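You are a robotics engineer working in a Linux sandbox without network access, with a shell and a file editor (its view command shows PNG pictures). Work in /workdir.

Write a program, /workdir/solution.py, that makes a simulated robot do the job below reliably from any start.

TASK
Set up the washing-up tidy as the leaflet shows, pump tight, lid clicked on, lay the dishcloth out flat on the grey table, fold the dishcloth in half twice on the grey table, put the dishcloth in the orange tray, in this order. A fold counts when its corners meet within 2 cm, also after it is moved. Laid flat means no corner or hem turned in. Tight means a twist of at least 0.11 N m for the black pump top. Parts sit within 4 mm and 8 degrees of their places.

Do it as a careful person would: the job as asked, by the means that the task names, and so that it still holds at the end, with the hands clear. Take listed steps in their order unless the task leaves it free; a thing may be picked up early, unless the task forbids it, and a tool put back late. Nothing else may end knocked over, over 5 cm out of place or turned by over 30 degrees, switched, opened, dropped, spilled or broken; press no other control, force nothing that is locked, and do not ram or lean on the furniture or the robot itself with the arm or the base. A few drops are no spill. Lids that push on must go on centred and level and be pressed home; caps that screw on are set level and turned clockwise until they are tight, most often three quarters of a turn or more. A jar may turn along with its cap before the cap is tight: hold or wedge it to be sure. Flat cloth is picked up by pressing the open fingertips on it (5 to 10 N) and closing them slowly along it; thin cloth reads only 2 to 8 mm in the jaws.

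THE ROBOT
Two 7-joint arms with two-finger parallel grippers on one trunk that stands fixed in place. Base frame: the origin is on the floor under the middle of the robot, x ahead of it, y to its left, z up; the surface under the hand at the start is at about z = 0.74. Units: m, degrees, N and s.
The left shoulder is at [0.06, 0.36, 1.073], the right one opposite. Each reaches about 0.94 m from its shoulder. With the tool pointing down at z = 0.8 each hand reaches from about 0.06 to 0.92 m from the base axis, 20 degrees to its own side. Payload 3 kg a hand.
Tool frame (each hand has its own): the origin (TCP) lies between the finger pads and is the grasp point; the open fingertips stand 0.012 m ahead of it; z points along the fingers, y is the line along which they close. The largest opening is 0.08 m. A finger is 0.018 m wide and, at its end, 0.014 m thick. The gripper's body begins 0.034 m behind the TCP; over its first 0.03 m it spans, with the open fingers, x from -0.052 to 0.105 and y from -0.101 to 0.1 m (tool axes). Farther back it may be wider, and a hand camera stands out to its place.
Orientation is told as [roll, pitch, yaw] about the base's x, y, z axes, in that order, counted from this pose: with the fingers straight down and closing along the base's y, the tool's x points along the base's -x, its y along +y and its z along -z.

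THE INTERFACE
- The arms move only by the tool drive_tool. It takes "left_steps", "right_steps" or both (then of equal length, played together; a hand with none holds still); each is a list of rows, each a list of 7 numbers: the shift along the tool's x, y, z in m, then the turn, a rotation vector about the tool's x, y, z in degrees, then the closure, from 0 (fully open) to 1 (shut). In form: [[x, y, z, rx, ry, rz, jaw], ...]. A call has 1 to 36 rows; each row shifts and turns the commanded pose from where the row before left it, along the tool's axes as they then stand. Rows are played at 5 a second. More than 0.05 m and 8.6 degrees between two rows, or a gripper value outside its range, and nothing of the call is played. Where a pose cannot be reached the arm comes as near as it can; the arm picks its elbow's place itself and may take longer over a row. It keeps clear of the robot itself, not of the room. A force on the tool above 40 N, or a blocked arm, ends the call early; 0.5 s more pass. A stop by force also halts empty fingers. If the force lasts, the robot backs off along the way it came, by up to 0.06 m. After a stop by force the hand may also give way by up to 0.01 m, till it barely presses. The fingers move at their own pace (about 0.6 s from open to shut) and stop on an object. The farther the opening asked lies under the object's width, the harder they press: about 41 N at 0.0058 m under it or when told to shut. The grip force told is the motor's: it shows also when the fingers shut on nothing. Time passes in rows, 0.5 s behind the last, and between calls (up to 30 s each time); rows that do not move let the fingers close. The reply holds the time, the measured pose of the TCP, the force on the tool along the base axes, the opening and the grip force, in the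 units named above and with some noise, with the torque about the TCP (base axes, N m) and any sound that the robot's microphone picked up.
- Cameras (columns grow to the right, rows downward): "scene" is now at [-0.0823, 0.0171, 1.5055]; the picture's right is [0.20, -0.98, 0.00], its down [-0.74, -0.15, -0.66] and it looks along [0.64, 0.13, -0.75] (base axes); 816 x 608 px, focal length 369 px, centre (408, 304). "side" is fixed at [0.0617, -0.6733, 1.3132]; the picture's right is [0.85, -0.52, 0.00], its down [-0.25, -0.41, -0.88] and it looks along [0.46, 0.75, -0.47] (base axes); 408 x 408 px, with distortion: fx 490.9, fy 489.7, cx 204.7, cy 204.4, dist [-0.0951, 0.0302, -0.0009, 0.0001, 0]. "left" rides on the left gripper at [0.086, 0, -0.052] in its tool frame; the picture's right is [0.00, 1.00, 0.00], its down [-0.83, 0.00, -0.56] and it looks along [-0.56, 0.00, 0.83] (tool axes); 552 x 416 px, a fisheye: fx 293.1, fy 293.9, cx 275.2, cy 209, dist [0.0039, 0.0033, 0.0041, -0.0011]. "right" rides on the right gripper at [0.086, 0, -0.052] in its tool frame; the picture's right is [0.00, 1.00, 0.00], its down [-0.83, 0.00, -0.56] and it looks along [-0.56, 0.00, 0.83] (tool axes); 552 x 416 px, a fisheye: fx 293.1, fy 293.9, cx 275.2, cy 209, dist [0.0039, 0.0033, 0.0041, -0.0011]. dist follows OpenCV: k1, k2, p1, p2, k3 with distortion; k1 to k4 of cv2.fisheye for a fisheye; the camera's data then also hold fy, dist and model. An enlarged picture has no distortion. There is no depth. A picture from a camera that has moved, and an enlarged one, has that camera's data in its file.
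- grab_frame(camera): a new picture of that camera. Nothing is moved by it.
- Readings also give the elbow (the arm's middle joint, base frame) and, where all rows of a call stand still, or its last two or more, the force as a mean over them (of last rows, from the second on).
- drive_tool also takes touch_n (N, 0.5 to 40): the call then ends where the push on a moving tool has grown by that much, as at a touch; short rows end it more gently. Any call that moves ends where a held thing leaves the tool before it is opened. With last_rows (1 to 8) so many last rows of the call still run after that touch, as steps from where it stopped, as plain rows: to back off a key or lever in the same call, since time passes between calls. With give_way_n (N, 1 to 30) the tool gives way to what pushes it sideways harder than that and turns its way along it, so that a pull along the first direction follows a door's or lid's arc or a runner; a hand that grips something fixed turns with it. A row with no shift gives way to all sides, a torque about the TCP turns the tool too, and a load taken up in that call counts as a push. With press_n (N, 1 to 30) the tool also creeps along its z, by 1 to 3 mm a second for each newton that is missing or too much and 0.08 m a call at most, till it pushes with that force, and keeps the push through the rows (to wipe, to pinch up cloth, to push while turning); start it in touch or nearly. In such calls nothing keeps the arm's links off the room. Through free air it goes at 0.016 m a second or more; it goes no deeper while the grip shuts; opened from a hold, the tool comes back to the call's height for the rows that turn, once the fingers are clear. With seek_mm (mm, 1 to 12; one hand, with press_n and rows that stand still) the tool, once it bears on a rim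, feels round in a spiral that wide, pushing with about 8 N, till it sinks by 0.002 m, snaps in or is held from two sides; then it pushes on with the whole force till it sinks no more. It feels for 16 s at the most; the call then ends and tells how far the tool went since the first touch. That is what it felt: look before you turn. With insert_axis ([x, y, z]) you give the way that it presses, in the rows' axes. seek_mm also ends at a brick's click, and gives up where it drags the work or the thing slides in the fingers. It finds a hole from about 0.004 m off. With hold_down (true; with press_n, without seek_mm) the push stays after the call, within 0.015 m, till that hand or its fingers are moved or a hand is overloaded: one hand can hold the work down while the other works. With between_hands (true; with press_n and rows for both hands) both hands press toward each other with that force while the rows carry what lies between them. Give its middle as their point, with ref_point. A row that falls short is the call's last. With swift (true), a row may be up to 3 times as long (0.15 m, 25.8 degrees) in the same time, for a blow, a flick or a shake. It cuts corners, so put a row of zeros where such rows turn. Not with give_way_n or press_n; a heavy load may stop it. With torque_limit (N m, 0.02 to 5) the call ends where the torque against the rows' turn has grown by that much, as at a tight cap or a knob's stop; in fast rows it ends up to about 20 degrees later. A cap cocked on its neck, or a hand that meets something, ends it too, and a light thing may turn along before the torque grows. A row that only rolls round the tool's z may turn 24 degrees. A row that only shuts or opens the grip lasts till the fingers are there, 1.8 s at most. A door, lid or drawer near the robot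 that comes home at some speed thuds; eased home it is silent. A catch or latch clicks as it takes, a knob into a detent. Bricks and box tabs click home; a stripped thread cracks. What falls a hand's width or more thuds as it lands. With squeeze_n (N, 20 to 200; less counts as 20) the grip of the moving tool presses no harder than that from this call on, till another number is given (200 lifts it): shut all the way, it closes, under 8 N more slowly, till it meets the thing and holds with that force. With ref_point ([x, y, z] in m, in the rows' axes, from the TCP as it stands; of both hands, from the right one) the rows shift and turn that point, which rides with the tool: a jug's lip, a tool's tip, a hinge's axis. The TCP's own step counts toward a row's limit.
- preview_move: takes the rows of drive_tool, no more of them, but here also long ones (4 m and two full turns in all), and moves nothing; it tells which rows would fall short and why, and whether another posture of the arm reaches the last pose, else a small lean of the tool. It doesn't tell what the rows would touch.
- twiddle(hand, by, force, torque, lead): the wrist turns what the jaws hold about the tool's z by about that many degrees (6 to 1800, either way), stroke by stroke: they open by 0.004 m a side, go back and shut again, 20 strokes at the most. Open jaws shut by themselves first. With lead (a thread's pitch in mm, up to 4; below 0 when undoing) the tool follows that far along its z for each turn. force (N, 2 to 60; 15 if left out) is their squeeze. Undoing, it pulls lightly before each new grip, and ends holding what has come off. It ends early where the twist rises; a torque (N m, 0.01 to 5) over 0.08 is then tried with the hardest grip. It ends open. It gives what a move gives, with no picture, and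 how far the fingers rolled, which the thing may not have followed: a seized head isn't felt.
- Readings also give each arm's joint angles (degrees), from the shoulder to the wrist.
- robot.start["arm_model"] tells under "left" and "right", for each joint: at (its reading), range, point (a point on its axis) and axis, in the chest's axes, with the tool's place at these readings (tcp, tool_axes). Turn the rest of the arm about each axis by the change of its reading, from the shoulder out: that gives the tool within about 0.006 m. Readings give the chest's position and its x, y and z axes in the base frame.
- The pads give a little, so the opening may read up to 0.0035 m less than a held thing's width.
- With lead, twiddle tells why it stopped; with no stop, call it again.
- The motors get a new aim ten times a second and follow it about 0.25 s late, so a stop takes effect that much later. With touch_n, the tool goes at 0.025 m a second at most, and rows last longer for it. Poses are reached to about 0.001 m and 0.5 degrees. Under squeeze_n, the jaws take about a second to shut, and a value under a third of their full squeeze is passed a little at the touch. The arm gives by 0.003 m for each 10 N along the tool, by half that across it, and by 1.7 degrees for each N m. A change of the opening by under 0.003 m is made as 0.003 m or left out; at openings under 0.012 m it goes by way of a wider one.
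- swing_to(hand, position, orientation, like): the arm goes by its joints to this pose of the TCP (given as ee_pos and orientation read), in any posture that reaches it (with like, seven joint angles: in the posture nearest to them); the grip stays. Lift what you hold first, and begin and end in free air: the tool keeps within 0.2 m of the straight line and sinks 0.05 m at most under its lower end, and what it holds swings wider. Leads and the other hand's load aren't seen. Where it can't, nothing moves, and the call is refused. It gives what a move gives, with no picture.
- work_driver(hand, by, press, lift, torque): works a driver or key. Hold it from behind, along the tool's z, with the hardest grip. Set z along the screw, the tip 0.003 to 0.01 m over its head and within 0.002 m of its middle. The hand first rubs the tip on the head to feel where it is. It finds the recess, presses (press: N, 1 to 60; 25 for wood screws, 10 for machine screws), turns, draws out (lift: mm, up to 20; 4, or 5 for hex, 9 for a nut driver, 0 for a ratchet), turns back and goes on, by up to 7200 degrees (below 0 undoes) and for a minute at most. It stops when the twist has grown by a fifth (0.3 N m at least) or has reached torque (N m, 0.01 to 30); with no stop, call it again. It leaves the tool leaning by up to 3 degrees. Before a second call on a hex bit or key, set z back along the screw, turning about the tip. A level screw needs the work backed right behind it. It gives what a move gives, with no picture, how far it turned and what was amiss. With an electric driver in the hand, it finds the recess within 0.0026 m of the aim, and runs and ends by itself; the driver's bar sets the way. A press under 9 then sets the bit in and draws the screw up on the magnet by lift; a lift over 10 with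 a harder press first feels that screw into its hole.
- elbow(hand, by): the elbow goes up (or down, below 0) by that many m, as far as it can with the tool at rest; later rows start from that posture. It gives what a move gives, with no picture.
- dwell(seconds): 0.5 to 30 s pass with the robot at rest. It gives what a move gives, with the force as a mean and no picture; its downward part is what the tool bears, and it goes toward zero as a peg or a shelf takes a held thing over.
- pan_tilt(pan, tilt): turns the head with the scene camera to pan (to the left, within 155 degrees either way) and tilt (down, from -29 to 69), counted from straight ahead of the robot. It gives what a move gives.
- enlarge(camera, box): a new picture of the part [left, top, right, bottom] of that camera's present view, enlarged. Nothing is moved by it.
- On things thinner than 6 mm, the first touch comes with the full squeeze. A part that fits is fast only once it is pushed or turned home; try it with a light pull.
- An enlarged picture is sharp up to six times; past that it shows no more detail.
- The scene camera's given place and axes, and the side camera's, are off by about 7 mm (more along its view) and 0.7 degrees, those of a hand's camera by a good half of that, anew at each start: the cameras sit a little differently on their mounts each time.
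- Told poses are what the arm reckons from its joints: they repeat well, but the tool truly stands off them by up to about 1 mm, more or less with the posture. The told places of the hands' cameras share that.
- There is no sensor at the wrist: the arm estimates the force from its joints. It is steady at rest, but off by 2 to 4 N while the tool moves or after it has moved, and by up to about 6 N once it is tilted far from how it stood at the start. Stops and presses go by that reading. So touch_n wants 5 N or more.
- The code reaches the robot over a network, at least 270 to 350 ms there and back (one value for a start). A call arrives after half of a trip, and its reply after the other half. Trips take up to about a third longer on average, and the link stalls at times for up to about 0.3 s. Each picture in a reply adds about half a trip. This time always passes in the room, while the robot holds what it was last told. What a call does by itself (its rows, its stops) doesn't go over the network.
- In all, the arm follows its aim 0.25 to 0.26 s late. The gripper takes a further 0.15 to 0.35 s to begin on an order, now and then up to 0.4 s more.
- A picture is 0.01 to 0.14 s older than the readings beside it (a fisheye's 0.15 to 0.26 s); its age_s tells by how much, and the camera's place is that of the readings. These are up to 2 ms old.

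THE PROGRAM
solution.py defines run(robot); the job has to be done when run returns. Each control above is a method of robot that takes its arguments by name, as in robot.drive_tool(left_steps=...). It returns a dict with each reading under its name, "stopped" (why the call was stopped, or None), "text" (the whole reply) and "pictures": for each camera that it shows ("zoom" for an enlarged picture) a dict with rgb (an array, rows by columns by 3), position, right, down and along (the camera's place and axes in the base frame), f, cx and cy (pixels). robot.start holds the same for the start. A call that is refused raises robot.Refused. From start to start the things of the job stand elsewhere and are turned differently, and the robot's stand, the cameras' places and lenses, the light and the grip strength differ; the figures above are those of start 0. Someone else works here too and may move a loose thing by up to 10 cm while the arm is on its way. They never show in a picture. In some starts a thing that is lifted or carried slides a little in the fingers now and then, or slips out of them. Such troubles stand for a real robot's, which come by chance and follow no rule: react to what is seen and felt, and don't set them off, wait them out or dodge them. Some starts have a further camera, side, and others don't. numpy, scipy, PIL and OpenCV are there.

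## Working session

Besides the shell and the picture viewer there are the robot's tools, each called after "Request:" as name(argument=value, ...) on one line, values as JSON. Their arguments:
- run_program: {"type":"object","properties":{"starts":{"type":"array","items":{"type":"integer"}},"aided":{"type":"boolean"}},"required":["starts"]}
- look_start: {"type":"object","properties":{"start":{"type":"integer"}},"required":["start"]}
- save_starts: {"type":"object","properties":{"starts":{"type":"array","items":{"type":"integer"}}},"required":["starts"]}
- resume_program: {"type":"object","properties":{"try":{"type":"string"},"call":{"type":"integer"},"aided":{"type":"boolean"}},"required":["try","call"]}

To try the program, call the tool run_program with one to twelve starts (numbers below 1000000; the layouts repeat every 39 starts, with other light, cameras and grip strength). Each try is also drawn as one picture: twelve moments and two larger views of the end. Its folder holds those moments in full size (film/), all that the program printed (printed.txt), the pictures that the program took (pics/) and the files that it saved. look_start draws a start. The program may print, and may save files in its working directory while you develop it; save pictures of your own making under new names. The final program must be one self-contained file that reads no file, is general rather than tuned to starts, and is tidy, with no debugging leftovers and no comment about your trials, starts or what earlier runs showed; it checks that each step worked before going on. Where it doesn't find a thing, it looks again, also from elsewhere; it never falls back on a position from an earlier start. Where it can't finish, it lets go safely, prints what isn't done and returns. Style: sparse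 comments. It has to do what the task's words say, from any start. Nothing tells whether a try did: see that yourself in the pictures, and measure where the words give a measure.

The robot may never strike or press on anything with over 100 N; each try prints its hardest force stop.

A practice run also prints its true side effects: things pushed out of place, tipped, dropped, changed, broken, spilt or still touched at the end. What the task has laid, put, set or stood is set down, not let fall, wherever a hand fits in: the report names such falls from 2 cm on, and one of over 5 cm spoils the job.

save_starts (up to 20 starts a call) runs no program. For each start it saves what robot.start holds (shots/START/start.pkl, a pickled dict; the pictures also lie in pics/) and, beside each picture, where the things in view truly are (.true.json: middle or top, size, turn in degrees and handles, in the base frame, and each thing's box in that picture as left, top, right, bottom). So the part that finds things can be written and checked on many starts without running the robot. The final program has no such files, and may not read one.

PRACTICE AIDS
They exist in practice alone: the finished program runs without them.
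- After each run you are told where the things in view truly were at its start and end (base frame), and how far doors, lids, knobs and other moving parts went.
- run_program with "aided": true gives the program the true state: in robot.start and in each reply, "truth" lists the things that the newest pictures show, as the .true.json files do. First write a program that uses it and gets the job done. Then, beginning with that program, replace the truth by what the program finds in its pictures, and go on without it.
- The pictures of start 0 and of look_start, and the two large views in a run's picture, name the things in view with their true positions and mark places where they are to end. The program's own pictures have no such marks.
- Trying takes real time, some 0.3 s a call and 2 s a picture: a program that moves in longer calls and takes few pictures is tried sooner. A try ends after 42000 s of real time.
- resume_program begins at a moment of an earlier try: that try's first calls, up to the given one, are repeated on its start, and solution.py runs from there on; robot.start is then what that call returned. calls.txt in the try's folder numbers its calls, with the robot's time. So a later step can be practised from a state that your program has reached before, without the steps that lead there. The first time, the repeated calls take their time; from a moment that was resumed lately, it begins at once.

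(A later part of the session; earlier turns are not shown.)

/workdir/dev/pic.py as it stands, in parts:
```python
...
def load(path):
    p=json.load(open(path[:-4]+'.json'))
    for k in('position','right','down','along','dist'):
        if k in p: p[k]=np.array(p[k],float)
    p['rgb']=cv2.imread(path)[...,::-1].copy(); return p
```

```bash
cd /workdir; grep -nE "TROUBLE|FAILED|DONE|relay|short by|SEEN|PLAN|gap " runs/031_start121/log.txt | cut -c1-200 | head -150
```

```text
11:   SEEN base fit 1.04 at [0.7665 0.4525 0.74  ] yaw 121 err [7.5 3.5] true yaw 121 tilt 0 foot 0.740
12:   SEEN bottle fit 1.35 at [0.6128 0.5335 0.74  ] yaw 0 err [ 4.8 -5.5] true yaw -74 tilt 0 foot 0.740
13:   SEEN dish fit 1.08 at [0.4687 0.5664 0.74  ] yaw 0 err [6.7 2.4] true yaw -55 tilt 0 foot 0.740
14:   SEEN tin fit 0.84 at [0.5811 0.3229 0.74  ] yaw 0 err [-3.9  4.9] true yaw -85 tilt 0 foot 0.740
15:   SEEN lid fit 0.94 at [0.5027 0.3029 0.74  ] yaw 0 err [-3.3  4.9] true yaw -26 tilt 0 foot 0.740
16:   SEEN block fit 1.23 at [0.6299 0.4648 0.74  ] yaw 19 err [5.9 2.8] true yaw -72 tilt 0 foot 0.740
17:   SEEN brush fit 1.26 at [0.5388 0.4493 0.74  ] yaw 0 err [6.8 3.3] true yaw -2 tilt 0 foot 0.740
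18:   SEEN pump fit 0.96 at [0.4639 0.3994 0.776 ] yaw 110 err [7.6 0.4] true yaw -164 tilt 90 foot 0.728
20:   SEEN base fit 2.17 at [0.7595 0.4493 0.74  ] yaw 121 err [0.5 0.3] true yaw 121 tilt 0 foot 0.740
21:   SEEN bottle fit 2.07 at [0.6078 0.5383 0.74  ] yaw 0 err [-0.2 -0.7] true yaw -74 tilt 0 foot 0.740
22:   SEEN dish fit 2.31 at [0.4614 0.562  0.74  ] yaw 0 err [-0.6 -2. ] true yaw -55 tilt 0 foot 0.740
23:   SEEN block fit 2.34 at [0.6237 0.4613 0.74  ] yaw 19 err [-0.3 -0.7] true yaw -72 tilt 0 foot 0.740
24:   SEEN brush fit 2.16 at [0.5324 0.4451 0.74  ] yaw 0 err [ 0.4 -0.9] true yaw -2 tilt 0 foot 0.740
31:   SEEN tin fit 2.25 at [0.5847 0.3169 0.74  ] yaw 0 err [-0.3 -1.1] true yaw -85 tilt 0 foot 0.740
32:   SEEN lid fit 2.21 at [0.5059 0.2963 0.74  ] yaw 0 err [-0.1 -1.7] true yaw -26 tilt 0 foot 0.740
33:   SEEN pump fit 2.07 at [0.4523 0.3933 0.757 ] yaw 106 err [-1.3 -1.5] true yaw -164 tilt 90 foot 0.728
37:   SEEN tray fit 1.13 at [ 0.5744 -0.0518  0.74  ] yaw 84 err [ 0.4 -0.8] true yaw -97 tilt 0 foot 0.740
41:PLAN bottle 2.1 0.0 0.069 room 0.0037 0.0507
42:PLAN bottle 1.3 0.0 0.074 room 0.0087 0.0537
47:   SEEN bottle fit 1.61 at [0.6074 0.5383 0.74  ] yaw 0 moved [-0.4 -0. ] err [-0.6 -0.7] true yaw -74 tilt 0 foot 0.740
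51:   gap 0.0486
53:TROUBLE the bottle has slipped
64:   SEEN base fit 2.14 at [0.7594 0.4491 0.74  ] yaw 121 err [0.4 0.1] true yaw 121 tilt 0 foot 0.740
66:   SEEN bottle fit 2.06 at [0.6067 0.5373 0.74  ] yaw 0 err [-0.3 -0.7] true yaw -65 tilt 0 foot 0.740
67:   SEEN dish fit 2.31 at [0.4615 0.5618 0.74  ] yaw 0 err [-0.5 -2.2] true yaw -55 tilt 0 foot 0.740
68:   SEEN tin fit 2.05 at [0.5854 0.3166 0.74  ] yaw 0 err [ 0.4 -1.4] true yaw -85 tilt 0 foot 0.740
69:   SEEN lid fit 2.10 at [0.5068 0.2961 0.74  ] yaw 0 err [ 0.8 -1.9] true yaw -26 tilt 0 foot 0.740
70:   SEEN block fit 2.36 at [0.6236 0.4611 0.74  ] yaw 18 err [-0.4 -0.9] true yaw -72 tilt 0 foot 0.740
71:   SEEN brush fit 2.20 at [0.5324 0.4452 0.74  ] yaw 0 err [ 0.4 -0.8] true yaw -2 tilt 0 foot 0.740
72:   SEEN pump fit 2.04 at [0.4528 0.3931 0.757 ] yaw 106 err [-0.8 -1.7] true yaw -164 tilt 90 foot 0.728
73:PLAN bottle 2.0 0.0 0.069 room 0.0037 0.0387
74:PLAN bottle 1.3 0.0 0.074 room 0.0087 0.0416
79:   SEEN bottle fit 1.73 at [0.6062 0.5388 0.74  ] yaw 0 moved [-0.5  1.6] err [-0.8  0.8] true yaw -65 tilt 0 foot 0.740
83:   gap 0.049
87:   SEEN base fit 1.30 at [0.7586 0.4494 0.74  ] yaw 121 moved [-0.8  0.3] err [-0.4  0.4] true yaw 121 tilt 0 foot 0.740
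88:   SEEN bottle well fit 0.83 at [0.7954 0.3898 0.74  ] yaw 0 moved [0.2 0.1] err [0.3 0.8] true yaw 121 tilt 0 foot 0.740
92:   short by 0.0000
97:   SEEN bottle fit 1.74 at [0.7963 0.39   0.746 ] yaw -20 moved [0.3 0.5] err [0.3 0. ] true yaw -93 tilt 0 foot 0.746
98:PLAN pump 6.1 -55.0 0.062 room 0.0020 0.0236
99:PLAN pump 5.9 65.0 0.062 room 0.0023 0.0236
104:   SEEN pump fit 1.64 at [0.4522 0.3955 0.757 ] yaw 105 moved [-0.6  2.4] err [-1.1  0.8] true yaw -164 tilt 90 foot 0.728
108:   gap 0.033
113:   SEEN bottle fit 0.67 at [0.7821 0.3805 0.746 ] yaw -20 moved [-13.9  -9. ] err [-13.9  -9.5] true yaw -93 tilt 0 foot 0.746
116:   short by 0.0418
117:TROUBLE the pump does not go into its place
125:   short by -0.0014
135:   SEEN base fit 1.88 at [0.7594 0.4492 0.74  ] yaw 121 err [0.4 0.2] true yaw 121 tilt 0 foot 0.740
136:   SEEN dish fit 2.33 at [0.4614 0.5621 0.74  ] yaw 0 err [-0.6 -1.9] true yaw -55 tilt 0 foot 0.740
137:   SEEN tin fit 2.04 at [0.5854 0.3169 0.74  ] yaw 0 err [ 0.4 -1.1] true yaw -85 tilt 0 foot 0.740
138:   SEEN lid fit 2.04 at [0.5069 0.2964 0.74  ] yaw 0 err [ 0.9 -1.6] true yaw -26 tilt 0 foot 0.740
139:   SEEN block fit 2.36 at [0.6237 0.4612 0.74  ] yaw 18 err [-0.3 -0.8] true yaw -72 tilt 0 foot 0.740
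140:   SEEN brush fit 2.14 at [0.5326 0.4454 0.74  ] yaw 0 err [ 0.6 -0.6] true yaw -2 tilt 0 foot 0.740
142:   SEEN pump fit 2.03 at [0.4489 0.3934 0.757 ] yaw 105 err [-0.9 -2. ] true yaw -165 tilt 90 foot 0.728
143:PLAN pump 6.2 -55.0 0.062 room 0.0020 0.0236
144:PLAN pump 5.8 65.0 0.062 room 0.0023 0.0236
149:   SEEN pump fit 1.68 at [0.448  0.3955 0.757 ] yaw 104 moved [-0.9  2.1] err [-1.3  0.4] true yaw -165 tilt 90 foot 0.728
153:   gap 0.033
158:   SEEN bottle fit 0.65 at [0.7869 0.3761 0.746 ] yaw -20 moved [ -8.8 -13.2] err [ -9.1 -13.9] true yaw -93 tilt 0 foot 0.746
161:   short by 0.0430
162:TROUBLE the pump does not go into its place
170:   short by -0.0002
180:   SEEN base fit 1.86 at [0.7593 0.4491 0.74  ] yaw 121 err [0.3 0.1] true yaw 121 tilt 0 foot 0.740
181:   SEEN dish fit 2.28 at [0.4613 0.562  0.74  ] yaw 0 err [-0.7 -2. ] true yaw -55 tilt 0 foot 0.740
182:   SEEN tin fit 2.07 at [0.5854 0.3166 0.74  ] yaw 0 err [ 0.4 -1.4] true yaw -85 tilt 0 foot 0.740
183:   SEEN lid fit 2.08 at [0.5069 0.2962 0.74  ] yaw 0 err [ 0.9 -1.8] true yaw -26 tilt 0 foot 0.740
184:   SEEN block fit 2.34 at [0.6236 0.4611 0.74  ] yaw 18 err [-0.4 -0.9] true yaw -72 tilt 0 foot 0.740
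185:   SEEN brush fit 2.16 at [0.5327 0.4448 0.74  ] yaw 0 err [ 0.7 -1.2] true yaw -2 tilt 0 foot 0.740
187:   SEEN pump fit 1.97 at [0.4465 0.3922 0.757 ] yaw 104 err [-0.7 -2. ] true yaw -166 tilt 90 foot 0.728
188:PLAN pump 6.2 -55.0 0.062 room 0.0020 0.0236
189:PLAN pump 5.8 65.0 0.062 room 0.0023 0.0236
194:   SEEN pump fit 1.67 at [0.4456 0.3946 0.757 ] yaw 103 moved [-0.9  2.4] err [-1.1  0.7] true yaw -166 tilt 90 foot 0.728
198:   gap 0.033
203:   SEEN bottle fit 0.68 at [0.7808 0.3818 0.746 ] yaw -20 moved [-14.7  -7.3] err [-15.2  -8.2] true yaw -93 tilt 0 foot 0.746
206:   short by 0.0428
207:TROUBLE the pump does not go into its place
213:   short by -0.0004
223:   SEEN base fit 1.85 at [0.7596 0.4492 0.74  ] yaw 121 err [0.6 0.2] true yaw 121 tilt 0 foot 0.740
224:   SEEN dish fit 2.29 at [0.4616 0.5623 0.74  ] yaw 0 err [-0.4 -1.7] true yaw -55 tilt 0 foot 0.740
225:   SEEN tin fit 2.07 at [0.5856 0.3167 0.74  ] yaw 0 err [ 0.6 -1.3] true yaw -85 tilt 0 foot 0.740
226:   SEEN lid fit 2.06 at [0.5072 0.2965 0.74  ] yaw 0 err [ 1.2 -1.5] true yaw -26 tilt 0 foot 0.740
227:   SEEN block fit 2.34 at [0.6239 0.4613 0.74  ] yaw 19 err [-0.1 -0.7] true yaw -72 tilt 0 foot 0.740
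228:   SEEN brush fit 2.16 at [0.5327 0.4452 0.74  ] yaw 0 err [ 0.7 -0.8] true yaw -2 tilt 0 foot 0.740
230:   SEEN pump fit 1.94 at [0.4429 0.3917 0.757 ] yaw 102 err [-0.2 -1.9] true yaw -168 tilt 90 foot 0.728
231:PLAN pump 6.3 -55.0 0.062 room 0.0020 0.0236
232:PLAN pump 5.8 65.0 0.062 room 0.0023 0.0236
237:   SEEN pump fit 1.66 at [0.4423 0.3939 0.757 ] yaw 102 moved [-0.6  2.2] err [-0.5  0.4] true yaw -168 tilt 90 foot 0.728
241:   gap 0.033
246:   SEEN bottle fit 0.64 at [0.782  0.3801 0.746 ] yaw -20 moved [-13.9  -9.2] err [-14.   -9.9] true yaw -93 tilt 0 foot 0.746
249:   short by 0.0418
250:TROUBLE the pump does not go into its place
258:   short by -0.0017
268:   SEEN base fit 1.85 at [0.7593 0.4491 0.74  ] yaw 121 err [0.3 0.1] true yaw 121 tilt 0 foot 0.740
269:   SEEN dish fit 2.27 at [0.4614 0.562  0.74  ] yaw 0 err [-0.6 -2. ] true yaw -55 tilt 0 foot 0.740
270:   SEEN tin fit 2.07 at [0.5855 0.3166 0.74  ] yaw 0 err [ 0.5 -1.4] true yaw -85 tilt 0 foot 0.740
271:   SEEN lid fit 2.07 at [0.5069 0.2963 0.74  ] yaw 0 err [ 0.9 -1.7] true yaw -26 tilt 0 foot 0.740
272:   SEEN block fit 2.32 at [0.6237 0.4612 0.74  ] yaw 18 err [-0.3 -0.8] true yaw -72 tilt 0 foot 0.740
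273:   SEEN brush fit 2.16 at [0.5326 0.4452 0.74  ] yaw 0 err [ 0.6 -0.8] true yaw -2 tilt 0 foot 0.740
275:   SEEN pump fit 1.98 at [0.4389 0.391  0.757 ] yaw 101 err [-0.3 -2.3] true yaw -169 tilt 90 foot 0.728
276:PLAN pump 6.3 -55.0 0.062 room 0.0020 0.0236
277:PLAN pump 5.8 65.0 0.062 room 0.0023 0.0236
282:   SEEN pump fit 1.67 at [0.4383 0.3936 0.757 ] yaw 100 moved [-0.5  2.6] err [-0.4  0.5] true yaw -169 tilt 90 foot 0.728
286:   gap 0.033
291:   SEEN bottle fit 0.67 at [0.7891 0.375  0.746 ] yaw -20 moved [ -6.5 -14.2] err [ -6.9 -15. ] true yaw -93 tilt 0 foot 0.746
294:   short by 0.0431
295:TROUBLE the pump does not go into its place
301:   short by -0.0008
311:   SEEN base fit 1.87 at [0.7593 0.4492 0.74  ] yaw 121 err [0.3 0.2] true yaw 121 tilt 0 foot 0.740
312:   SEEN dish fit 2.29 at [0.4614 0.5621 0.74  ] yaw 0 err [-0.6 -1.9] true yaw -55 tilt 0 foot 0.740
313:   SEEN tin fit 2.07 at [0.5855 0.3168 0.74  ] yaw 0 err [ 0.5 -1.2] true yaw -85 tilt 0 foot 0.740
314:   SEEN lid fit 2.08 at [0.5068 0.2963 0.74  ] yaw 0 err [ 0.8 -1.7] true yaw -26 tilt 0 foot 0.740
315:   SEEN block fit 2.37 at [0.6236 0.4613 0.74  ] yaw 18 err [-0.4 -0.7] true yaw -72 tilt 0 foot 0.740
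316:   SEEN brush fit 2.17 at [0.5327 0.4455 0.74  ] yaw 0 err [ 0.7 -0.5] true yaw -2 tilt 0 foot 0.740
318:   SEEN pump fit 1.96 at [0.433  0.3897 0.757 ] yaw 99 err [-0.1 -1.2] true yaw -170 tilt 90 foot 0.728
319:PLAN pump 6.2 -55.0 0.062 room 0.0020 0.0236
320:PLAN pump 5.8 65.0 0.062 room 0.0023 0.0236
325:   SEEN pump fit 1.63 at [0.4324 0.3922 0.757 ] yaw 99 moved [-0.6  2.5] err [-0.3  1.4] true yaw -170 tilt 90 foot 0.728
329:   gap 0.033
334:   SEEN bottle fit 0.64 at [0.789  0.3749 0.746 ] yaw -20 moved [ -6.4 -14.4] err [ -7.  -15.1] true yaw -93 tilt 0 foot 0.746
337:   short by 0.0431
338:TROUBLE the pump does not go into its place
344:   short by -0.0003
348:FAILED the pump does not go into its place
```

```bash
cd /workdir; grep -nE "TROUBLE|FAILED|DONE|relay|short by|moved|PLAN|gap |SEEN base" runs/031_start125/log.txt | cut -c1-200 | head -120
```

```text
11:   SEEN base fit 1.24 at [0.5804 0.3614 0.74  ] yaw -89 err [-1.6 -1.6] true yaw -89 tilt 0 foot 0.740
20:   SEEN base fit 2.20 at [0.5826 0.3636 0.74  ] yaw -89 err [0.6 0.6] true yaw -89 tilt 0 foot 0.740
48:PLAN bottle 3.4 0.0 0.069 room 0.0037 0.0600
49:PLAN bottle 2.5 0.0 0.074 room 0.0087 0.0629
54:   SEEN bottle fit 1.63 at [0.4005 0.3175 0.74  ] yaw 0 moved [ 1.8 -0.6] err [1.5 0.5] true yaw -4 tilt 0 foot 0.740
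58:   gap 0.0492
62:   SEEN base fit 1.29 at [0.5822 0.3628 0.74  ] yaw -89 moved [-0.4 -0.9] err [ 0.2 -0.2] true yaw -89 tilt 0 foot 0.740
63:   SEEN bottle well fit 0.78 at [0.5812 0.433  0.74  ] yaw 0 moved [-0.1  0.3] err [0.4 0.1] true yaw -89 tilt 0 foot 0.740
67:   short by 0.0000
72:   SEEN bottle fit 1.65 at [0.5818 0.4337 0.746 ] yaw 0 moved [0.6 0.4] err [2.8 0.7] true yaw -4 tilt 0 foot 0.746
73:PLAN pump 7.5 -65.0 0.062 room 0.0027 0.0146
78:   SEEN pump fit 1.99 at [0.3754 0.224  0.776 ] yaw -102 moved [-2.  -1.3] err [-1.3 -3.3] true yaw -11 tilt 90 foot 0.728
82:   gap 0.0332
86:   SEEN bottle fit 1.20 at [0.5795 0.4328 0.746 ] yaw 0 moved [-1.7 -0.5] err [ 0.5 -0.2] true yaw -4 tilt 0 foot 0.746
89:   short by 0.0417
90:TROUBLE the pump does not go into its place
97:   short by 0.0002
107:   SEEN base fit 1.87 at [0.5817 0.3638 0.74  ] yaw -89 err [-0.3  0.8] true yaw -89 tilt 0 foot 0.740
115:PLAN pump 7.3 -65.0 0.062 room 0.0027 0.0143
120:   SEEN pump fit 1.91 at [0.3717 0.221  0.776 ] yaw -101 moved [ 0. -1.] err [-1.5 -0.3] true yaw -71 tilt 108 foot 0.727
124:   gap 0.033
128:   SEEN bottle fit 1.17 at [0.5795 0.4322 0.746 ] yaw 0 moved [-0.9 -1.6] err [-0.5  0.2] true yaw -5 tilt 0 foot 0.746
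132:   short by 0.0082
142:   short by 0.0003
148:   SEEN pump fit 1.61 at [0.5781 0.434  0.786 ] yaw -147 moved [-2.   2.7] err [-2.   2.3] true yaw -58 tilt 0 foot 0.786
150:PLAN strokes 0.3 0 -100
158:   SEEN pump fit 1.14 at [0.5787 0.4318 0.786 ] yaw -148 moved [-1.4  0.5] err [-1.5  0.3] true yaw -58 tilt 0 foot 0.786
159:   SEEN base fit 0.99 at [0.5809 0.3631 0.74  ] yaw -89 moved [-0.8 -0.8] err [-1.1  0.1] true yaw -89 tilt 0 foot 0.740
233:   SEEN pump fit 1.21 at [0.5792 0.4318 0.782 ] yaw -140 moved [-0.9  0.5] err [-1.2  0.3] true yaw -50 tilt 0 foot 0.782
234:   SEEN base fit 1.00 at [0.581  0.3632 0.74  ] yaw -89 moved [0.1 0.1] err [-1.   0.2] true yaw -89 tilt 0 foot 0.740
246:   SEEN pump fit 1.18 at [0.58   0.4315 0.782 ] yaw 180 moved [-0.1  0.2] err [-1.5 -0.5] true yaw -90 tilt 0 foot 0.782
247:   SEEN base fit 0.99 at [0.5811 0.363  0.74  ] yaw -89 moved [ 0.1 -0.2] err [-0.9  0. ] true yaw -89 tilt 0 foot 0.740
249:PLAN dish 3.6 0.0 0.029 room 0.0154 0.0080
256:   SEEN dish fit 1.20 at [0.4245 0.5154 0.74  ] yaw 0 moved [-1.  -0.1] err [-0.5  0.4] true yaw 67 tilt 0 foot 0.740
260:   gap 0.0552
266:   SEEN base fit 0.75 at [0.5817 0.3625 0.74  ] yaw -90 moved [ 0.5 -0.5] err [-0.3 -0.5] true yaw -89 tilt 0 foot 0.740
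267:   SEEN dish well fit 0.88 at [0.5809 0.3626 0.74  ] yaw 0 moved [-0.7  0. ] err [-1.1 -0.4] true yaw -89 tilt 0 foot 0.740
271:   short by 0.0003
276:   SEEN dish fit 1.45 at [0.581  0.3627 0.746 ] yaw 170 moved [-0.2 -0. ] err [-0.  -0.3] true yaw -125 tilt 0 foot 0.746
277:PLAN brush 6.1 -20.0 0.052 room 0.0028 0.0217
284:   SEEN brush fit 0.82 at [0.5194 0.5593 0.74  ] yaw 0 moved [-1.9 -5.4] err [-0.6 -2.7] true yaw -44 tilt 0 foot 0.740
288:   gap 0.0312
294:   SEEN dish fit 1.27 at [0.5811 0.3627 0.746 ] yaw 170 moved [-0.1 -0. ] err [ 0.1 -0.3] true yaw -125 tilt 0 foot 0.746
298:   short by 0.0241
302:   short by 0.0008
307:   SEEN brush fit 0.50 at [0.5819 0.3655 0.75  ] yaw -30 moved [1.7 4.1] err [-0.1  0.5] true yaw -68 tilt 0 foot 0.750
308:PLAN tin 0.9 0.0 0.052 room 0.0110 0.0267
309:PLAN tin 0.7 0.0 0.062 room 0.0210 0.0363
314:   SEEN tin fit 1.37 at [0.4894 0.3375 0.74  ] yaw 0 moved [-0.3  1.3] err [-0.6  1.5] true yaw -170 tilt 0 foot 0.740
318:   gap 0.044
322:   SEEN base fit 0.54 at [0.5888 0.3632 0.74  ] yaw -95 moved [7.1 0.7] err [6.8 0.2] true yaw -89 tilt 0 foot 0.740
323:   SEEN tin well fit 0.92 at [0.583  0.2936 0.74  ] yaw 0 moved [0.1 0.1] err [-0.2  0.6] true yaw -89 tilt 0 foot 0.740
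327:   short by -0.0001
332:   SEEN tin fit 1.52 at [0.5827 0.2923 0.746 ] yaw -10 moved [ 0.  -0.8] err [-0.3  0.3] true yaw -180 tilt 0 foot 0.746
333:PLAN lid 4.6 0.0 0.0185 room 0.0065 0.0465
334:PLAN lid 4.4 10.0 0.0201 room 0.0054 0.0453
335:PLAN lid 4.3 20.0 0.0216 room 0.0072 0.0430
341:   SEEN lid fit 1.31 at [0.3351 0.5098 0.74  ] yaw 0 moved [-0.4 -2.3] err [ 0.1 -1.2] true yaw -103 tilt 0 foot 0.740
345:   gap 0.0436
350:   SEEN tin fit 0.51 at [0.5819 0.2917 0.746 ] yaw -10 moved [-0.8 -1.4] err [-1.1 -0.3] true yaw -180 tilt 0 foot 0.746
354:   short by 0.0053
385:TROUBLE the lid does not go into its place
391:   short by 0.0034
401:   SEEN base fit 0.95 at [0.5809 0.3633 0.74  ] yaw 93 err [-1.1  0.3] true yaw -89 tilt 0 foot 0.740
411:   SEEN base fit 0.99 at [0.5813 0.365  0.74  ] yaw 93 err [-0.7  2. ] true yaw -89 tilt 0 foot 0.740
418:   SEEN base fit 0.96 at [0.5805 0.3632 0.74  ] yaw 93 err [-1.5  0.2] true yaw -89 tilt 0 foot 0.740
419:FAILED cannot find the base
```

```bash
cd /workdir; sed -n '76,98p;334,400p' runs/031_start125/log.txt | cut -c1-260
```

```text
  #45 t102.6 drive[2] {'touch_n': 8} L[0.3637,0.1681,0.8273] o[0.2,42.5,-103.1] F[-1.0,-1.4,-0.7] T[-0.05,0.07,0.01] g0.0542  
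  #46 t-1.0 grab_ {'camera': 'left'}   
   SEEN pump fit 1.99 at [0.3754 0.224  0.776 ] yaw -102 moved [-2.  -1.3] err [-1.3 -3.3] true yaw -11 tilt 90 foot 0.728
  #47 t104.5 drive[1]  L[0.363,0.1667,0.8169] o[-0.2,42.4,-102.1] F[-1.3,-1.1,-0.5] T[-0.02,0.02,0.13] g0.0542  
  #48 t107.7 drive[3] {'touch_n': 8} L[0.363,0.1661,0.757] o[-0.2,42.4,-102.2] F[-1.2,-0.9,0.0] T[-0.12,0.08,0.07] g0.0542  
  #49 t109.7 drive[1]  L[0.363,0.166,0.7572] o[-0.2,42.4,-102.2] F[-1.3,-0.9,0.0] T[-0.12,0.07,0.06] g0.0332  
   gap 0.0332
  #50 t111.7 drive[6]  L[0.3628,0.1665,0.8779] o[-0.2,42.3,-102.2] F[-2.0,-0.4,-2.6] T[0.06,-0.06,-0.2] g0.0332  
  #51 t117.7 swing  L[0.5809,0.4337,0.9379] o[-0.3,-64.9,132.6] F[-1.2,-3.3,-2.3] T[0.05,0.04,-0.6] g0.0332  
  #52 t-1.0 grab_ {'camera': 'left'}   
   SEEN bottle fit 1.20 at [0.5795 0.4328 0.746 ] yaw 0 moved [-1.7 -0.5] err [ 0.5 -0.2] true yaw -4 tilt 0 foot 0.746
  #53 t119.3 drive[1]  L[0.581,0.4335,0.9379] o[-0.3,-64.8,132.6] F[-1.1,-3.2,-2.1] T[0.02,0.03,-0.57] g0.0332  
  #54 t122.5 drive[3] {'touch_n': 8} L[0.5814,0.4334,0.8897] o[-0.3,-64.8,132.1] F[-2.0,-2.4,-2.0] T[0.02,0.19,-0.54] g0.0331 STOP:row 3 (left hand): touch 
   short by 0.0417
TROUBLE the pump does not go into its place
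  #55 t123.6 drive[1]  L[0.5814,0.4333,0.8899] o[-0.3,-64.8,132.1] F[-2.1,-2.5,-1.9] T[0.03,0.17,-0.58] g0.0331  
  #56 t124.6 drive[1]  L[0.5811,0.4332,0.9098] o[-0.2,-64.8,132.1] F[-1.9,-2.8,-2.2] T[0.03,0.15,-0.57] g0.0331  
  #57 t127.7 swing  L[0.4719,0.2703,0.9238] o[-56.6,0.3,-169.1] F[-1.3,-1.5,-2.3] T[0.2,0.12,-0.26] g0.0329  
  #58 t130.8 swing  L[0.3633,0.166,0.8781] o[0.0,42.2,-102.1] F[0.0,-0.1,-0.6] T[-0.06,0.19,-0.08] g0.0328  
  #59 t136.1 drive[4] {'touch_n': 8} L[0.3633,0.1661,0.7674] o[-0.1,42.2,-102.2] F[-1.2,-1.0,-0.7] T[-0.05,0.05,0.12] g0.0328  
  #60 t137.8 drive[4] {'touch_n': 6} L[0.3628,0.1665,0.7578] o[-0.1,42.1,-102.2] F[-1.8,-0.7,-1.4] T[-0.08,0.01,-0.11] g0.0328 STOP:row 4 (left hand): touch 
   short by 0.0002
  #61 t138.8 drive[1]  L[0.3633,0.1662,0.7591] o[-0.1,42.1,-102.2] F[-1.7,-0.6,-1.6] T[-0.06,0.01,-0.17] g0.0328  
PLAN lid 4.4 10.0 0.0201 room 0.0054 0.0453
PLAN lid 4.3 20.0 0.0216 room 0.0072 0.0430
  #239 t498.1 drive[1]  L[0.5824,0.2931,0.9216] o[-0.1,0.2,90.2] F[-2.4,0.3,0.8] T[-0.08,-0.27,-0.03] g0.0650  
  #240 t500.8 swing  L[0.4587,0.3728,0.9319] o[9.4,2.8,25.6] F[-1.7,-0.6,0.5] T[-0.05,-0.24,-0.11] g0.0650  
  #241 t503.5 swing  L[0.3353,0.5124,0.8818] o[-0.1,19.9,-39.8] F[-0.6,-0.7,-1.1] T[0.08,-0.07,-0.12] g0.0650  
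  #242 t506.3 drive[2] {'touch_n': 8} L[0.3357,0.5117,0.8316] o[-0.1,19.9,-40.2] F[-2.1,-0.4,1.3] T[-0.16,-0.17,-0.05] g0.0650  
  #243 t-1.0 grab_ {'camera': 'left'}   
   SEEN lid fit 1.31 at [0.3351 0.5098 0.74  ] yaw 0 moved [-0.4 -2.3] err [ 0.1 -1.2] true yaw -103 tilt 0 foot 0.740
  #244 t507.9 drive[1]  L[0.3348,0.5099,0.822] o[0.0,19.9,-40.2] F[-1.4,-0.1,0.4] T[-0.18,-0.07,-0.06] g0.0650  
  #245 t511.1 drive[2] {'touch_n': 8} L[0.3352,0.5096,0.7618] o[-0.1,19.9,-40.2] F[-0.8,-0.8,0.8] T[-0.14,-0.05,0.03] g0.0650  
  #246 t513.0 drive[1]  L[0.3351,0.5099,0.7618] o[-0.1,19.9,-40.2] F[-0.9,-0.5,0.9] T[-0.19,-0.03,0.04] g0.0436  
   gap 0.0436
  #247 t515.6 drive[6]  L[0.3352,0.5089,0.8818] o[0.0,19.9,-39.8] F[-2.6,-0.2,-1.5] T[-0.06,-0.2,-0.16] g0.0433  
  #248 t517.5 swing  L[0.4588,0.3705,0.912] o[0.1,19.8,-75.3] F[-1.4,0.2,-0.8] T[-0.31,-0.06,-0.14] g0.0433  
  #249 t519.9 swing  L[0.5824,0.2942,0.8823] o[0.1,20.1,-110.0] F[-1.2,-0.9,-1.4] T[-0.01,-0.09,0.1] g0.0431  
  #250 t-1.0 grab_ {'camera': 'left'}   
   SEEN tin fit 0.51 at [0.5819 0.2917 0.746 ] yaw -10 moved [-0.8 -1.4] err [-1.1 -0.3] true yaw -180 tilt 0 foot 0.746
  #251 t522.2 drive[1]  L[0.5817,0.292,0.8823] o[0.1,20.1,-110.0] F[-0.8,-0.1,-1.0] T[-0.08,0.01,0.07] g0.0431  
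  #252 t524.3 drive[2] {'touch_n': 8} L[0.5822,0.2917,0.8487] o[0.2,20.1,-110.0] F[-0.8,-0.7,1.7] T[-0.14,0.07,0.0] g0.0431  
  #253 t525.8 drive[4] {'touch_n': 6} L[0.5826,0.292,0.8419] o[0.2,20.1,-110.0] F[-1.6,-0.2,-0.2] T[-0.16,-0.09,-0.02] g0.0431 STOP:row 4 (left hand): touch 
   short by 0.0053
  #254 t528.0 drive[7] {'touch_n': 6} L[0.5826,0.2925,0.8416] o[0.2,20.1,-110.0] F[-0.8,-0.8,0.1] T[-0.12,-0.05,0.05] g0.0431 STOP:row 7 (left hand): touch 
  #255 t530.1 drive[7] {'touch_n': 6} L[0.581,0.2912,0.8417] o[0.2,20.2,-110.0] F[-2.3,0.5,0.2] T[-0.16,-0.12,0.03] g0.0431 STOP:row 6 (left hand): touch 
  #256 t532.1 drive[7] {'touch_n': 6} L[0.5829,0.2911,0.8417] o[0.1,20.1,-110.0] F[-1.4,-1.3,-0.9] T[-0.1,-0.1,0.08] g0.0431 STOP:row 6 (left hand): touch 
  #257 t534.1 drive[7] {'touch_n': 6} L[0.5812,0.2916,0.8418] o[0.2,20.1,-110.0] F[-1.1,-0.9,0.2] T[0.04,-0.01,0.0] g0.0431 STOP:row 6 (left hand): touch 
  #258 t536.2 drive[7] {'touch_n': 6} L[0.5812,0.2926,0.8416] o[0.2,20.1,-110.0] F[-0.7,-0.1,0.3] T[-0.16,-0.01,-0.05] g0.0431 STOP:row 6 (left hand): touch 
  #259 t538.2 drive[7] {'touch_n': 6} L[0.5824,0.2912,0.8416] o[0.1,20.1,-110.0] F[-2.2,0.3,-0.1] T[-0.17,-0.11,-0.02] g0.0431 STOP:row 6 (left hand): touch 
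  #260 t540.5 drive[7] {'touch_n': 6} L[0.5839,0.2927,0.8415] o[0.1,20.1,-110.0] F[-2.3,-0.6,-0.6] T[-0.07,-0.19,-0.03] g0.0431 STOP:row 7 (left hand): touch 
  #261 t542.7 drive[7] {'touch_n': 6} L[0.5816,0.2931,0.8414] o[0.2,20.1,-110.0] F[-1.5,1.1,0.6] T[-0.29,-0.09,0.06] g0.0431 STOP:row 7 (left hand): touch 
  #262 t544.9 drive[7] {'touch_n': 6} L[0.5818,0.2903,0.8413] o[0.2,20.2,-110.0] F[-2.3,-0.2,1.3] T[-0.11,-0.08,0.07] g0.0431 STOP:row 7 (left hand): touch 
  #263 t547.1 drive[7] {'touch_n': 6} L[0.5807,0.2901,0.8413] o[0.2,20.2,-110.0] F[-0.7,0.4,0.7] T[-0.03,-0.04,0.1] g0.0431 STOP:row 7 (left hand): touch 
  #264 t549.2 drive[7] {'touch_n': 6} L[0.5824,0.294,0.8415] o[0.2,20.1,-110.0] F[-2.1,-0.7,0.4] T[-0.22,0.01,0.03] g0.0431 STOP:row 7 (left hand): touch 
  #265 t551.5 drive[7] {'touch_n': 6} L[0.5811,0.2898,0.8414] o[0.2,20.1,-110.0] F[-2.0,1.3,0.1] T[-0.26,-0.14,0.04] g0.0431 STOP:row 7 (left hand): touch 
  #266 t553.9 drive[7] {'touch_n': 6} L[0.583,0.2897,0.8414] o[0.1,20.1,-110.0] F[-1.8,-0.3,0.7] T[-0.08,-0.1,0.08] g0.0431 STOP:row 7 (left hand): touch 
  #267 t555.9 drive[7] {'touch_n': 6} L[0.5809,0.2925,0.8413] o[0.2,20.1,-110.0] F[-1.3,-0.8,0.2] T[-0.09,0.0,0.01] g0.0431 STOP:row 6 (left hand): touch 
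  #268 t558.1 drive[7] {'touch_n': 6} L[0.5835,0.292,0.8414] o[0.1,20.1,-110.0] F[-2.6,-0.1,0.7] T[-0.06,-0.13,0.05] g0.0431 STOP:row 7 (left hand): touch 
  #269 t560.3 drive[7] {'touch_n': 6} L[0.5808,0.2915,0.8414] o[0.2,20.1,-110.0] F[-1.0,0.6,0.7] T[-0.14,-0.14,0.09] g0.0431 STOP:row 7 (left hand): touch 
  #270 t562.5 drive[7] {'touch_n': 6} L[0.5797,0.2925,0.8417] o[0.2,20.2,-110.0] F[-0.4,-0.1,0.4] T[-0.12,-0.05,0.04] g0.0431 STOP:row 7 (left hand): touch 
  #271 t564.5 drive[7] {'touch_n': 6} L[0.5829,0.2908,0.8413] o[0.1,20.1,-110.0] F[-2.3,0.1,-0.5] T[-0.15,-0.12,0.04] g0.0431 STOP:row 6 (left hand): touch 
  #272 t566.7 drive[7] {'touch_n': 6} L[0.5837,0.2935,0.8414] o[0.1,20.1,-110.0] F[-2.1,-0.7,-0.3] T[-0.17,-0.17,-0.01] g0.0431 STOP:row 7 (left hand): touch 
  #273 t568.8 drive[7] {'touch_n': 6} L[0.5824,0.2949,0.8418] o[0.2,20.1,-110.0] F[0.3,-1.2,1.2] T[-0.13,0.05,0.0] g0.0431 STOP:row 7 (left hand): touch 
  #274 t571.0 drive[7] {'touch_n': 6} L[0.5823,0.2893,0.841] o[0.1,20.2,-110.0] F[-1.5,-0.3,-0.2] T[0.02,-0.14,-0.08] g0.0431 STOP:row 7 (left hand): touch 
  #275 t573.3 drive[7] {'touch_n': 6} L[0.5801,0.2888,0.8413] o[0.2,20.2,-110.0] F[-0.6,0.8,0.9] T[-0.25,0.0,-0.02] g0.0431 STOP:row 7 (left hand): touch 
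  #276 t575.5 drive[7] {'touch_n': 6} L[0.5825,0.2946,0.8414] o[0.1,20.1,-110.0] F[-1.7,-1.4,0.8] T[-0.06,-0.17,0.14] g0.0431 STOP:row 7 (left hand): touch 
  #277 t577.8 drive[7] {'touch_n': 6} L[0.5809,0.2888,0.841] o[0.2,20.2,-110.0] F[-0.2,1.0,0.2] T[-0.04,0.06,0.06] g0.0431 STOP:row 7 (left hand): touch 
  #278 t580.0 drive[7] {'touch_n': 6} L[0.5842,0.2924,0.8407] o[0.1,20.1,-110.0] F[-1.7,0.0,0.9] T[-0.07,-0.05,0.04] g0.0431 STOP:row 7 (left hand): touch 
  #279 t582.3 drive[7] {'touch_n': 6} L[0.5819,0.2942,0.8413] o[0.5,20.0,-109.9] F[-0.7,-0.8,0.1] T[-0.24,-0.07,-0.07] g0.0431 STOP:row 7 (left hand): touch 
  #280 t584.6 drive[7] {'touch_n': 6} L[0.5818,0.2895,0.8407] o[0.0,19.8,-110.1] F[-1.3,0.2,1.4] T[-0.11,-0.1,0.14] g0.0431 STOP:row 7 (left hand): touch 
  #281 t586.9 drive[7] {'touch_n': 6} L[0.5805,0.2897,0.8409] o[0.1,19.8,-110.0] F[-0.6,0.4,0.2] T[-0.19,-0.04,0.07] g0.0431 STOP:row 7 (left hand): touch 
  #282 t589.0 drive[7] {'touch_n': 6} L[0.584,0.2918,0.8409] o[0.0,19.8,-110.1] F[-1.1,-0.6,0.0] T[-0.18,-0.13,0.02] g0.0431 STOP:row 7 (left hand): touch 
  #283 t591.2 drive[7] {'touch_n': 6} L[0.5792,0.2924,0.8415] o[0.1,19.8,-110.0] F[0.8,-0.7,1.2] T[-0.08,0.0,0.02] g0.0431 STOP:row 7 (left hand): touch 
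TROUBLE the lid does not go into its place
  #284 t592.2 drive[1]  L[0.5791,0.2923,0.8414] o[0.1,19.8,-110.0] F[1.0,-0.6,1.8] T[-0.11,-0.01,0.02] g0.0431  
  #285 t593.7 drive[3]  L[0.5781,0.2925,0.9091] o[-0.1,19.8,-110.1] F[-0.5,-0.5,-1.7] T[-0.05,-0.06,-0.04] g0.0431  
  #286 t595.8 swing  L[0.3348,0.5099,0.8816] o[0.0,19.9,-40.2] F[-1.1,0.4,-0.5] T[-0.14,0.02,-0.19] g0.0431  
  #287 t601.0 drive[4] {'touch_n': 8} L[0.3347,0.5096,0.7718] o[0.0,19.9,-40.2] F[-0.7,-0.6,-0.2] T[-0.12,-0.01,0.08] g0.0431  
  #288 t602.6 drive[4] {'touch_n': 6} L[0.3355,0.5098,0.765] o[0.0,19.8,-40.2] F[-2.3,-0.5,-0.4] T[-0.16,-0.11,-0.07] g0.0431 STOP:row 4 (left hand): touch 
   short by 0.0034
  #289 t603.6 drive[1]  L[0.3355,0.5099,0.766] o[0.0,19.9,-40.1] F[-2.5,-0.8,-1.5] T[-0.07,-0.19,-0.18] g0.0431  
  #290 t604.9 drive[1]  L[0.3355,0.5098,0.7659] o[0.0,19.9,-40.2] F[-2.4,-0.7,-1.3] T[-0.07,-0.18,-0.18] g0.0541  
  #291 t607.5 drive[9]  L[0.3353,0.5092,0.9404] o[0.0,19.8,-40.2] F[-1.6,1.0,-1.8] T[-0.26,0.01,-0.19] g0.0541  
  #292 t610.2 swing  L[0.522,0.3202,1.1597] o[0.1,22.2,-29.8] F[-1.3,0.4,-1.8] T[-0.21,0.01,-0.15] g0.0541  
  #293 t-1.0 enlar {'camera': 'left', 'box': [110, 0, 440, 295]}   {'1.20 times; it has an f, cx and cy of its own': ''}
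  #294 t613.5 swing  L[0.4446,0.3198,1.1222] o[-0.2,6.9,50.0] F[-0.1,0.6,0.9] T[0.01,-0.14,0.1] g0.0541  
  #295 t-1.0 enlar {'camera': 'left', 'box': [110, 0, 440, 295]}   {'1.20 times; it has an f, cx and cy of its own': ''}
  #296 t618.9 swing  L[0.4732,0.3571,1.1239] o[-0.1,12.0,-119.9] F[-1.0,0.1,0.0] T[-0.06,-0.18,0.03] g0.0541  
  #297 t-1.0 enlar {'camera': 'left', 'box': [110, 0, 440, 295]}   {'1.20 times; it has an f, cx and cy of its own': ''}
```

```bash
cd /workdir; cat > dev/tr.py <<'E'
import pickle, sys, numpy as np
def recs(d):
    out=[]
    with open(f'/workdir/runs/{d}/rec.pkl','rb') as f:
        while True:
            try: out.append(pickle.load(f))
            except EOFError: return out
if __name__ == '__main__':
    R=recs(sys.argv[1]); key=sys.argv[2]; a,b=int(sys.argv[3]),int(sys.argv[4])
    for n,(c,args,r) in enumerate(R,1):
        if a<=n<=b:
            for t in r.get('truth') or []:
                if key in t['name']: print(n,c[:6],{k:v for k,v in t.items() if k not in('box','name','size','boxes')}, r.get('left_ee_pos'))
E
python3 dev/tr.py 031_start125 "tin lid" 243 300 | cut -c1-330 | head -20; python3 dev/tr.py 031_start125 "pump top" 46 62 | cut -c1-330
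```

```text
243 grab_f {'centre': [0.335, 0.511, 0.748], 'yaw': -103.0, 'tilt': 0, 'foot_top_z': [0.74, 0.757]} None
244 drive_ {'centre': [0.335, 0.511, 0.748], 'yaw': -103.0, 'tilt': 0, 'foot_top_z': [0.74, 0.757]} [0.3348, 0.5099, 0.822]
245 drive_ {'centre': [0.335, 0.511, 0.748], 'yaw': -103.0, 'tilt': 0, 'foot_top_z': [0.74, 0.757]} [0.3352, 0.5096, 0.7618]
246 drive_ {'centre': [0.334, 0.511, 0.748], 'yaw': -103.0, 'tilt': 0, 'foot_top_z': [0.74, 0.757]} [0.3351, 0.5099, 0.7618]
247 drive_ {'centre': [0.335, 0.51, 0.866], 'yaw': -102.0, 'tilt': 1, 'foot_top_z': [0.857, 0.875]} [0.3352, 0.5089, 0.8818]
248 swing_ {'centre': [0.459, 0.372, 0.896], 'yaw': -135.0, 'tilt': 1, 'foot_top_z': [0.888, 0.905]} [0.4588, 0.3705, 0.912]
249 swing_ {'centre': [0.583, 0.295, 0.864], 'yaw': -167.0, 'tilt': 0, 'foot_top_z': [0.855, 0.873]} [0.5824, 0.2942, 0.8823]
250 grab_f {'centre': [0.583, 0.295, 0.864], 'yaw': -167.0, 'tilt': 0, 'foot_top_z': [0.855, 0.873]} None
251 drive_ {'centre': [0.582, 0.293, 0.864], 'yaw': -167.0, 'tilt': 0, 'foot_top_z': [0.855, 0.873]} [0.5817, 0.292, 0.8823]
252 drive_ {'centre': [0.583, 0.293, 0.83], 'yaw': -167.0, 'tilt': 0, 'foot_top_z': [0.822, 0.839]} [0.5822, 0.2917, 0.8487]
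253 drive_ {'centre': [0.583, 0.293, 0.824], 'yaw': -167.0, 'tilt': 0, 'foot_top_z': [0.815, 0.832]} [0.5826, 0.292, 0.8419]
254 drive_ {'centre': [0.583, 0.294, 0.824], 'yaw': -167.0, 'tilt': 0, 'foot_top_z': [0.815, 0.832]} [0.5826, 0.2925, 0.8416]
255 drive_ {'centre': [0.582, 0.292, 0.824], 'yaw': -167.0, 'tilt': 0, 'foot_top_z': [0.815, 0.832]} [0.581, 0.2912, 0.8417]
256 drive_ {'centre': [0.584, 0.293, 0.824], 'yaw': -167.0, 'tilt': 0, 'foot_top_z': [0.815, 0.832]} [0.5829, 0.2911, 0.8417]
257 drive_ {'centre': [0.582, 0.293, 0.824], 'yaw': -167.0, 'tilt': 0, 'foot_top_z': [0.815, 0.832]} [0.5812, 0.2916, 0.8418]
258 drive_ {'centre': [0.582, 0.294, 0.824], 'yaw': -167.0, 'tilt': 0, 'foot_top_z': [0.815, 0.832]} [0.5812, 0.2926, 0.8416]
259 drive_ {'centre': [0.583, 0.292, 0.824], 'yaw': -167.0, 'tilt': 0, 'foot_top_z': [0.815, 0.832]} [0.5824, 0.2912, 0.8416]
260 drive_ {'centre': [0.584, 0.294, 0.824], 'yaw': -167.0, 'tilt': 0, 'foot_top_z': [0.815, 0.832]} [0.5839, 0.2927, 0.8415]
261 drive_ {'centre': [0.582, 0.294, 0.824], 'yaw': -167.0, 'tilt': 0, 'foot_top_z': [0.815, 0.833]} [0.5816, 0.2931, 0.8414]
262 drive_ {'centre': [0.582, 0.292, 0.824], 'yaw': -167.0, 'tilt': 0, 'foot_top_z': [0.815, 0.832]} [0.5818, 0.2903, 0.8413]
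46 grab_f {'centre': [0.376, 0.184, 0.754], 'yaw': -11.0, 'tilt': 90, 'foot_top_z': [0.728, 0.779]} None
47 drive_ {'centre': [0.376, 0.184, 0.754], 'yaw': -11.0, 'tilt': 90, 'foot_top_z': [0.728, 0.779]} [0.363, 0.1667, 0.8169]
48 drive_ {'centre': [0.376, 0.184, 0.754], 'yaw': -11.0, 'tilt': 90, 'foot_top_z': [0.728, 0.779]} [0.363, 0.1661, 0.757]
49 drive_ {'centre': [0.375, 0.184, 0.754], 'yaw': -11.0, 'tilt': 90, 'foot_top_z': [0.729, 0.779]} [0.363, 0.166, 0.7572]
50 drive_ {'centre': [0.375, 0.185, 0.875], 'yaw': -11.0, 'tilt': 90, 'foot_top_z': [0.85, 0.9]} [0.3628, 0.1665, 0.8779]
51 swing_ {'centre': [0.569, 0.435, 0.919], 'yaw': -70.0, 'tilt': 17, 'foot_top_z': [0.869, 0.97]} [0.5809, 0.4337, 0.9379]
52 grab_f {'centre': [0.569, 0.435, 0.919], 'yaw': -70.0, 'tilt': 17, 'foot_top_z': [0.869, 0.969]} None
53 drive_ {'centre': [0.569, 0.435, 0.919], 'yaw': -70.0, 'tilt': 17, 'foot_top_z': [0.869, 0.969]} [0.581, 0.4335, 0.9379]
54 drive_ {'centre': [0.569, 0.436, 0.872], 'yaw': -71.0, 'tilt': 22, 'foot_top_z': [0.821, 0.923]} [0.5814, 0.4334, 0.8897]
55 drive_ {'centre': [0.569, 0.436, 0.872], 'yaw': -71.0, 'tilt': 22, 'foot_top_z': [0.821, 0.923]} [0.5814, 0.4333, 0.8899]
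56 drive_ {'centre': [0.568, 0.436, 0.892], 'yaw': -71.0, 'tilt': 22, 'foot_top_z': [0.841, 0.943]} [0.5811, 0.4332, 0.9098]
57 swing_ {'centre': [0.482, 0.282, 0.908], 'yaw': -33.0, 'tilt': 66, 'foot_top_z': [0.864, 0.951]} [0.4719, 0.2703, 0.9238]
58 swing_ {'centre': [0.375, 0.184, 0.873], 'yaw': 9.0, 'tilt': 83, 'foot_top_z': [0.844, 0.902]} [0.3633, 0.166, 0.8781]
59 drive_ {'centre': [0.376, 0.184, 0.763], 'yaw': 9.0, 'tilt': 83, 'foot_top_z': [0.734, 0.791]} [0.3633, 0.1661, 0.7674]
60 drive_ {'centre': [0.375, 0.185, 0.754], 'yaw': -1.0, 'tilt': 87, 'foot_top_z': [0.729, 0.78]} [0.3628, 0.1665, 0.7578]
61 drive_ {'centre': [0.376, 0.184, 0.756], 'yaw': -1.0, 'tilt': 87, 'foot_top_z': [0.73, 0.782]} [0.3633, 0.1662, 0.7591]
62 drive_ {'centre': [0.373, 0.178, 0.761], 'yaw': -71.0, 'tilt': 108, 'foot_top_z': [0.727, 0.795]} [0.3632, 0.1664, 0.7589]
```

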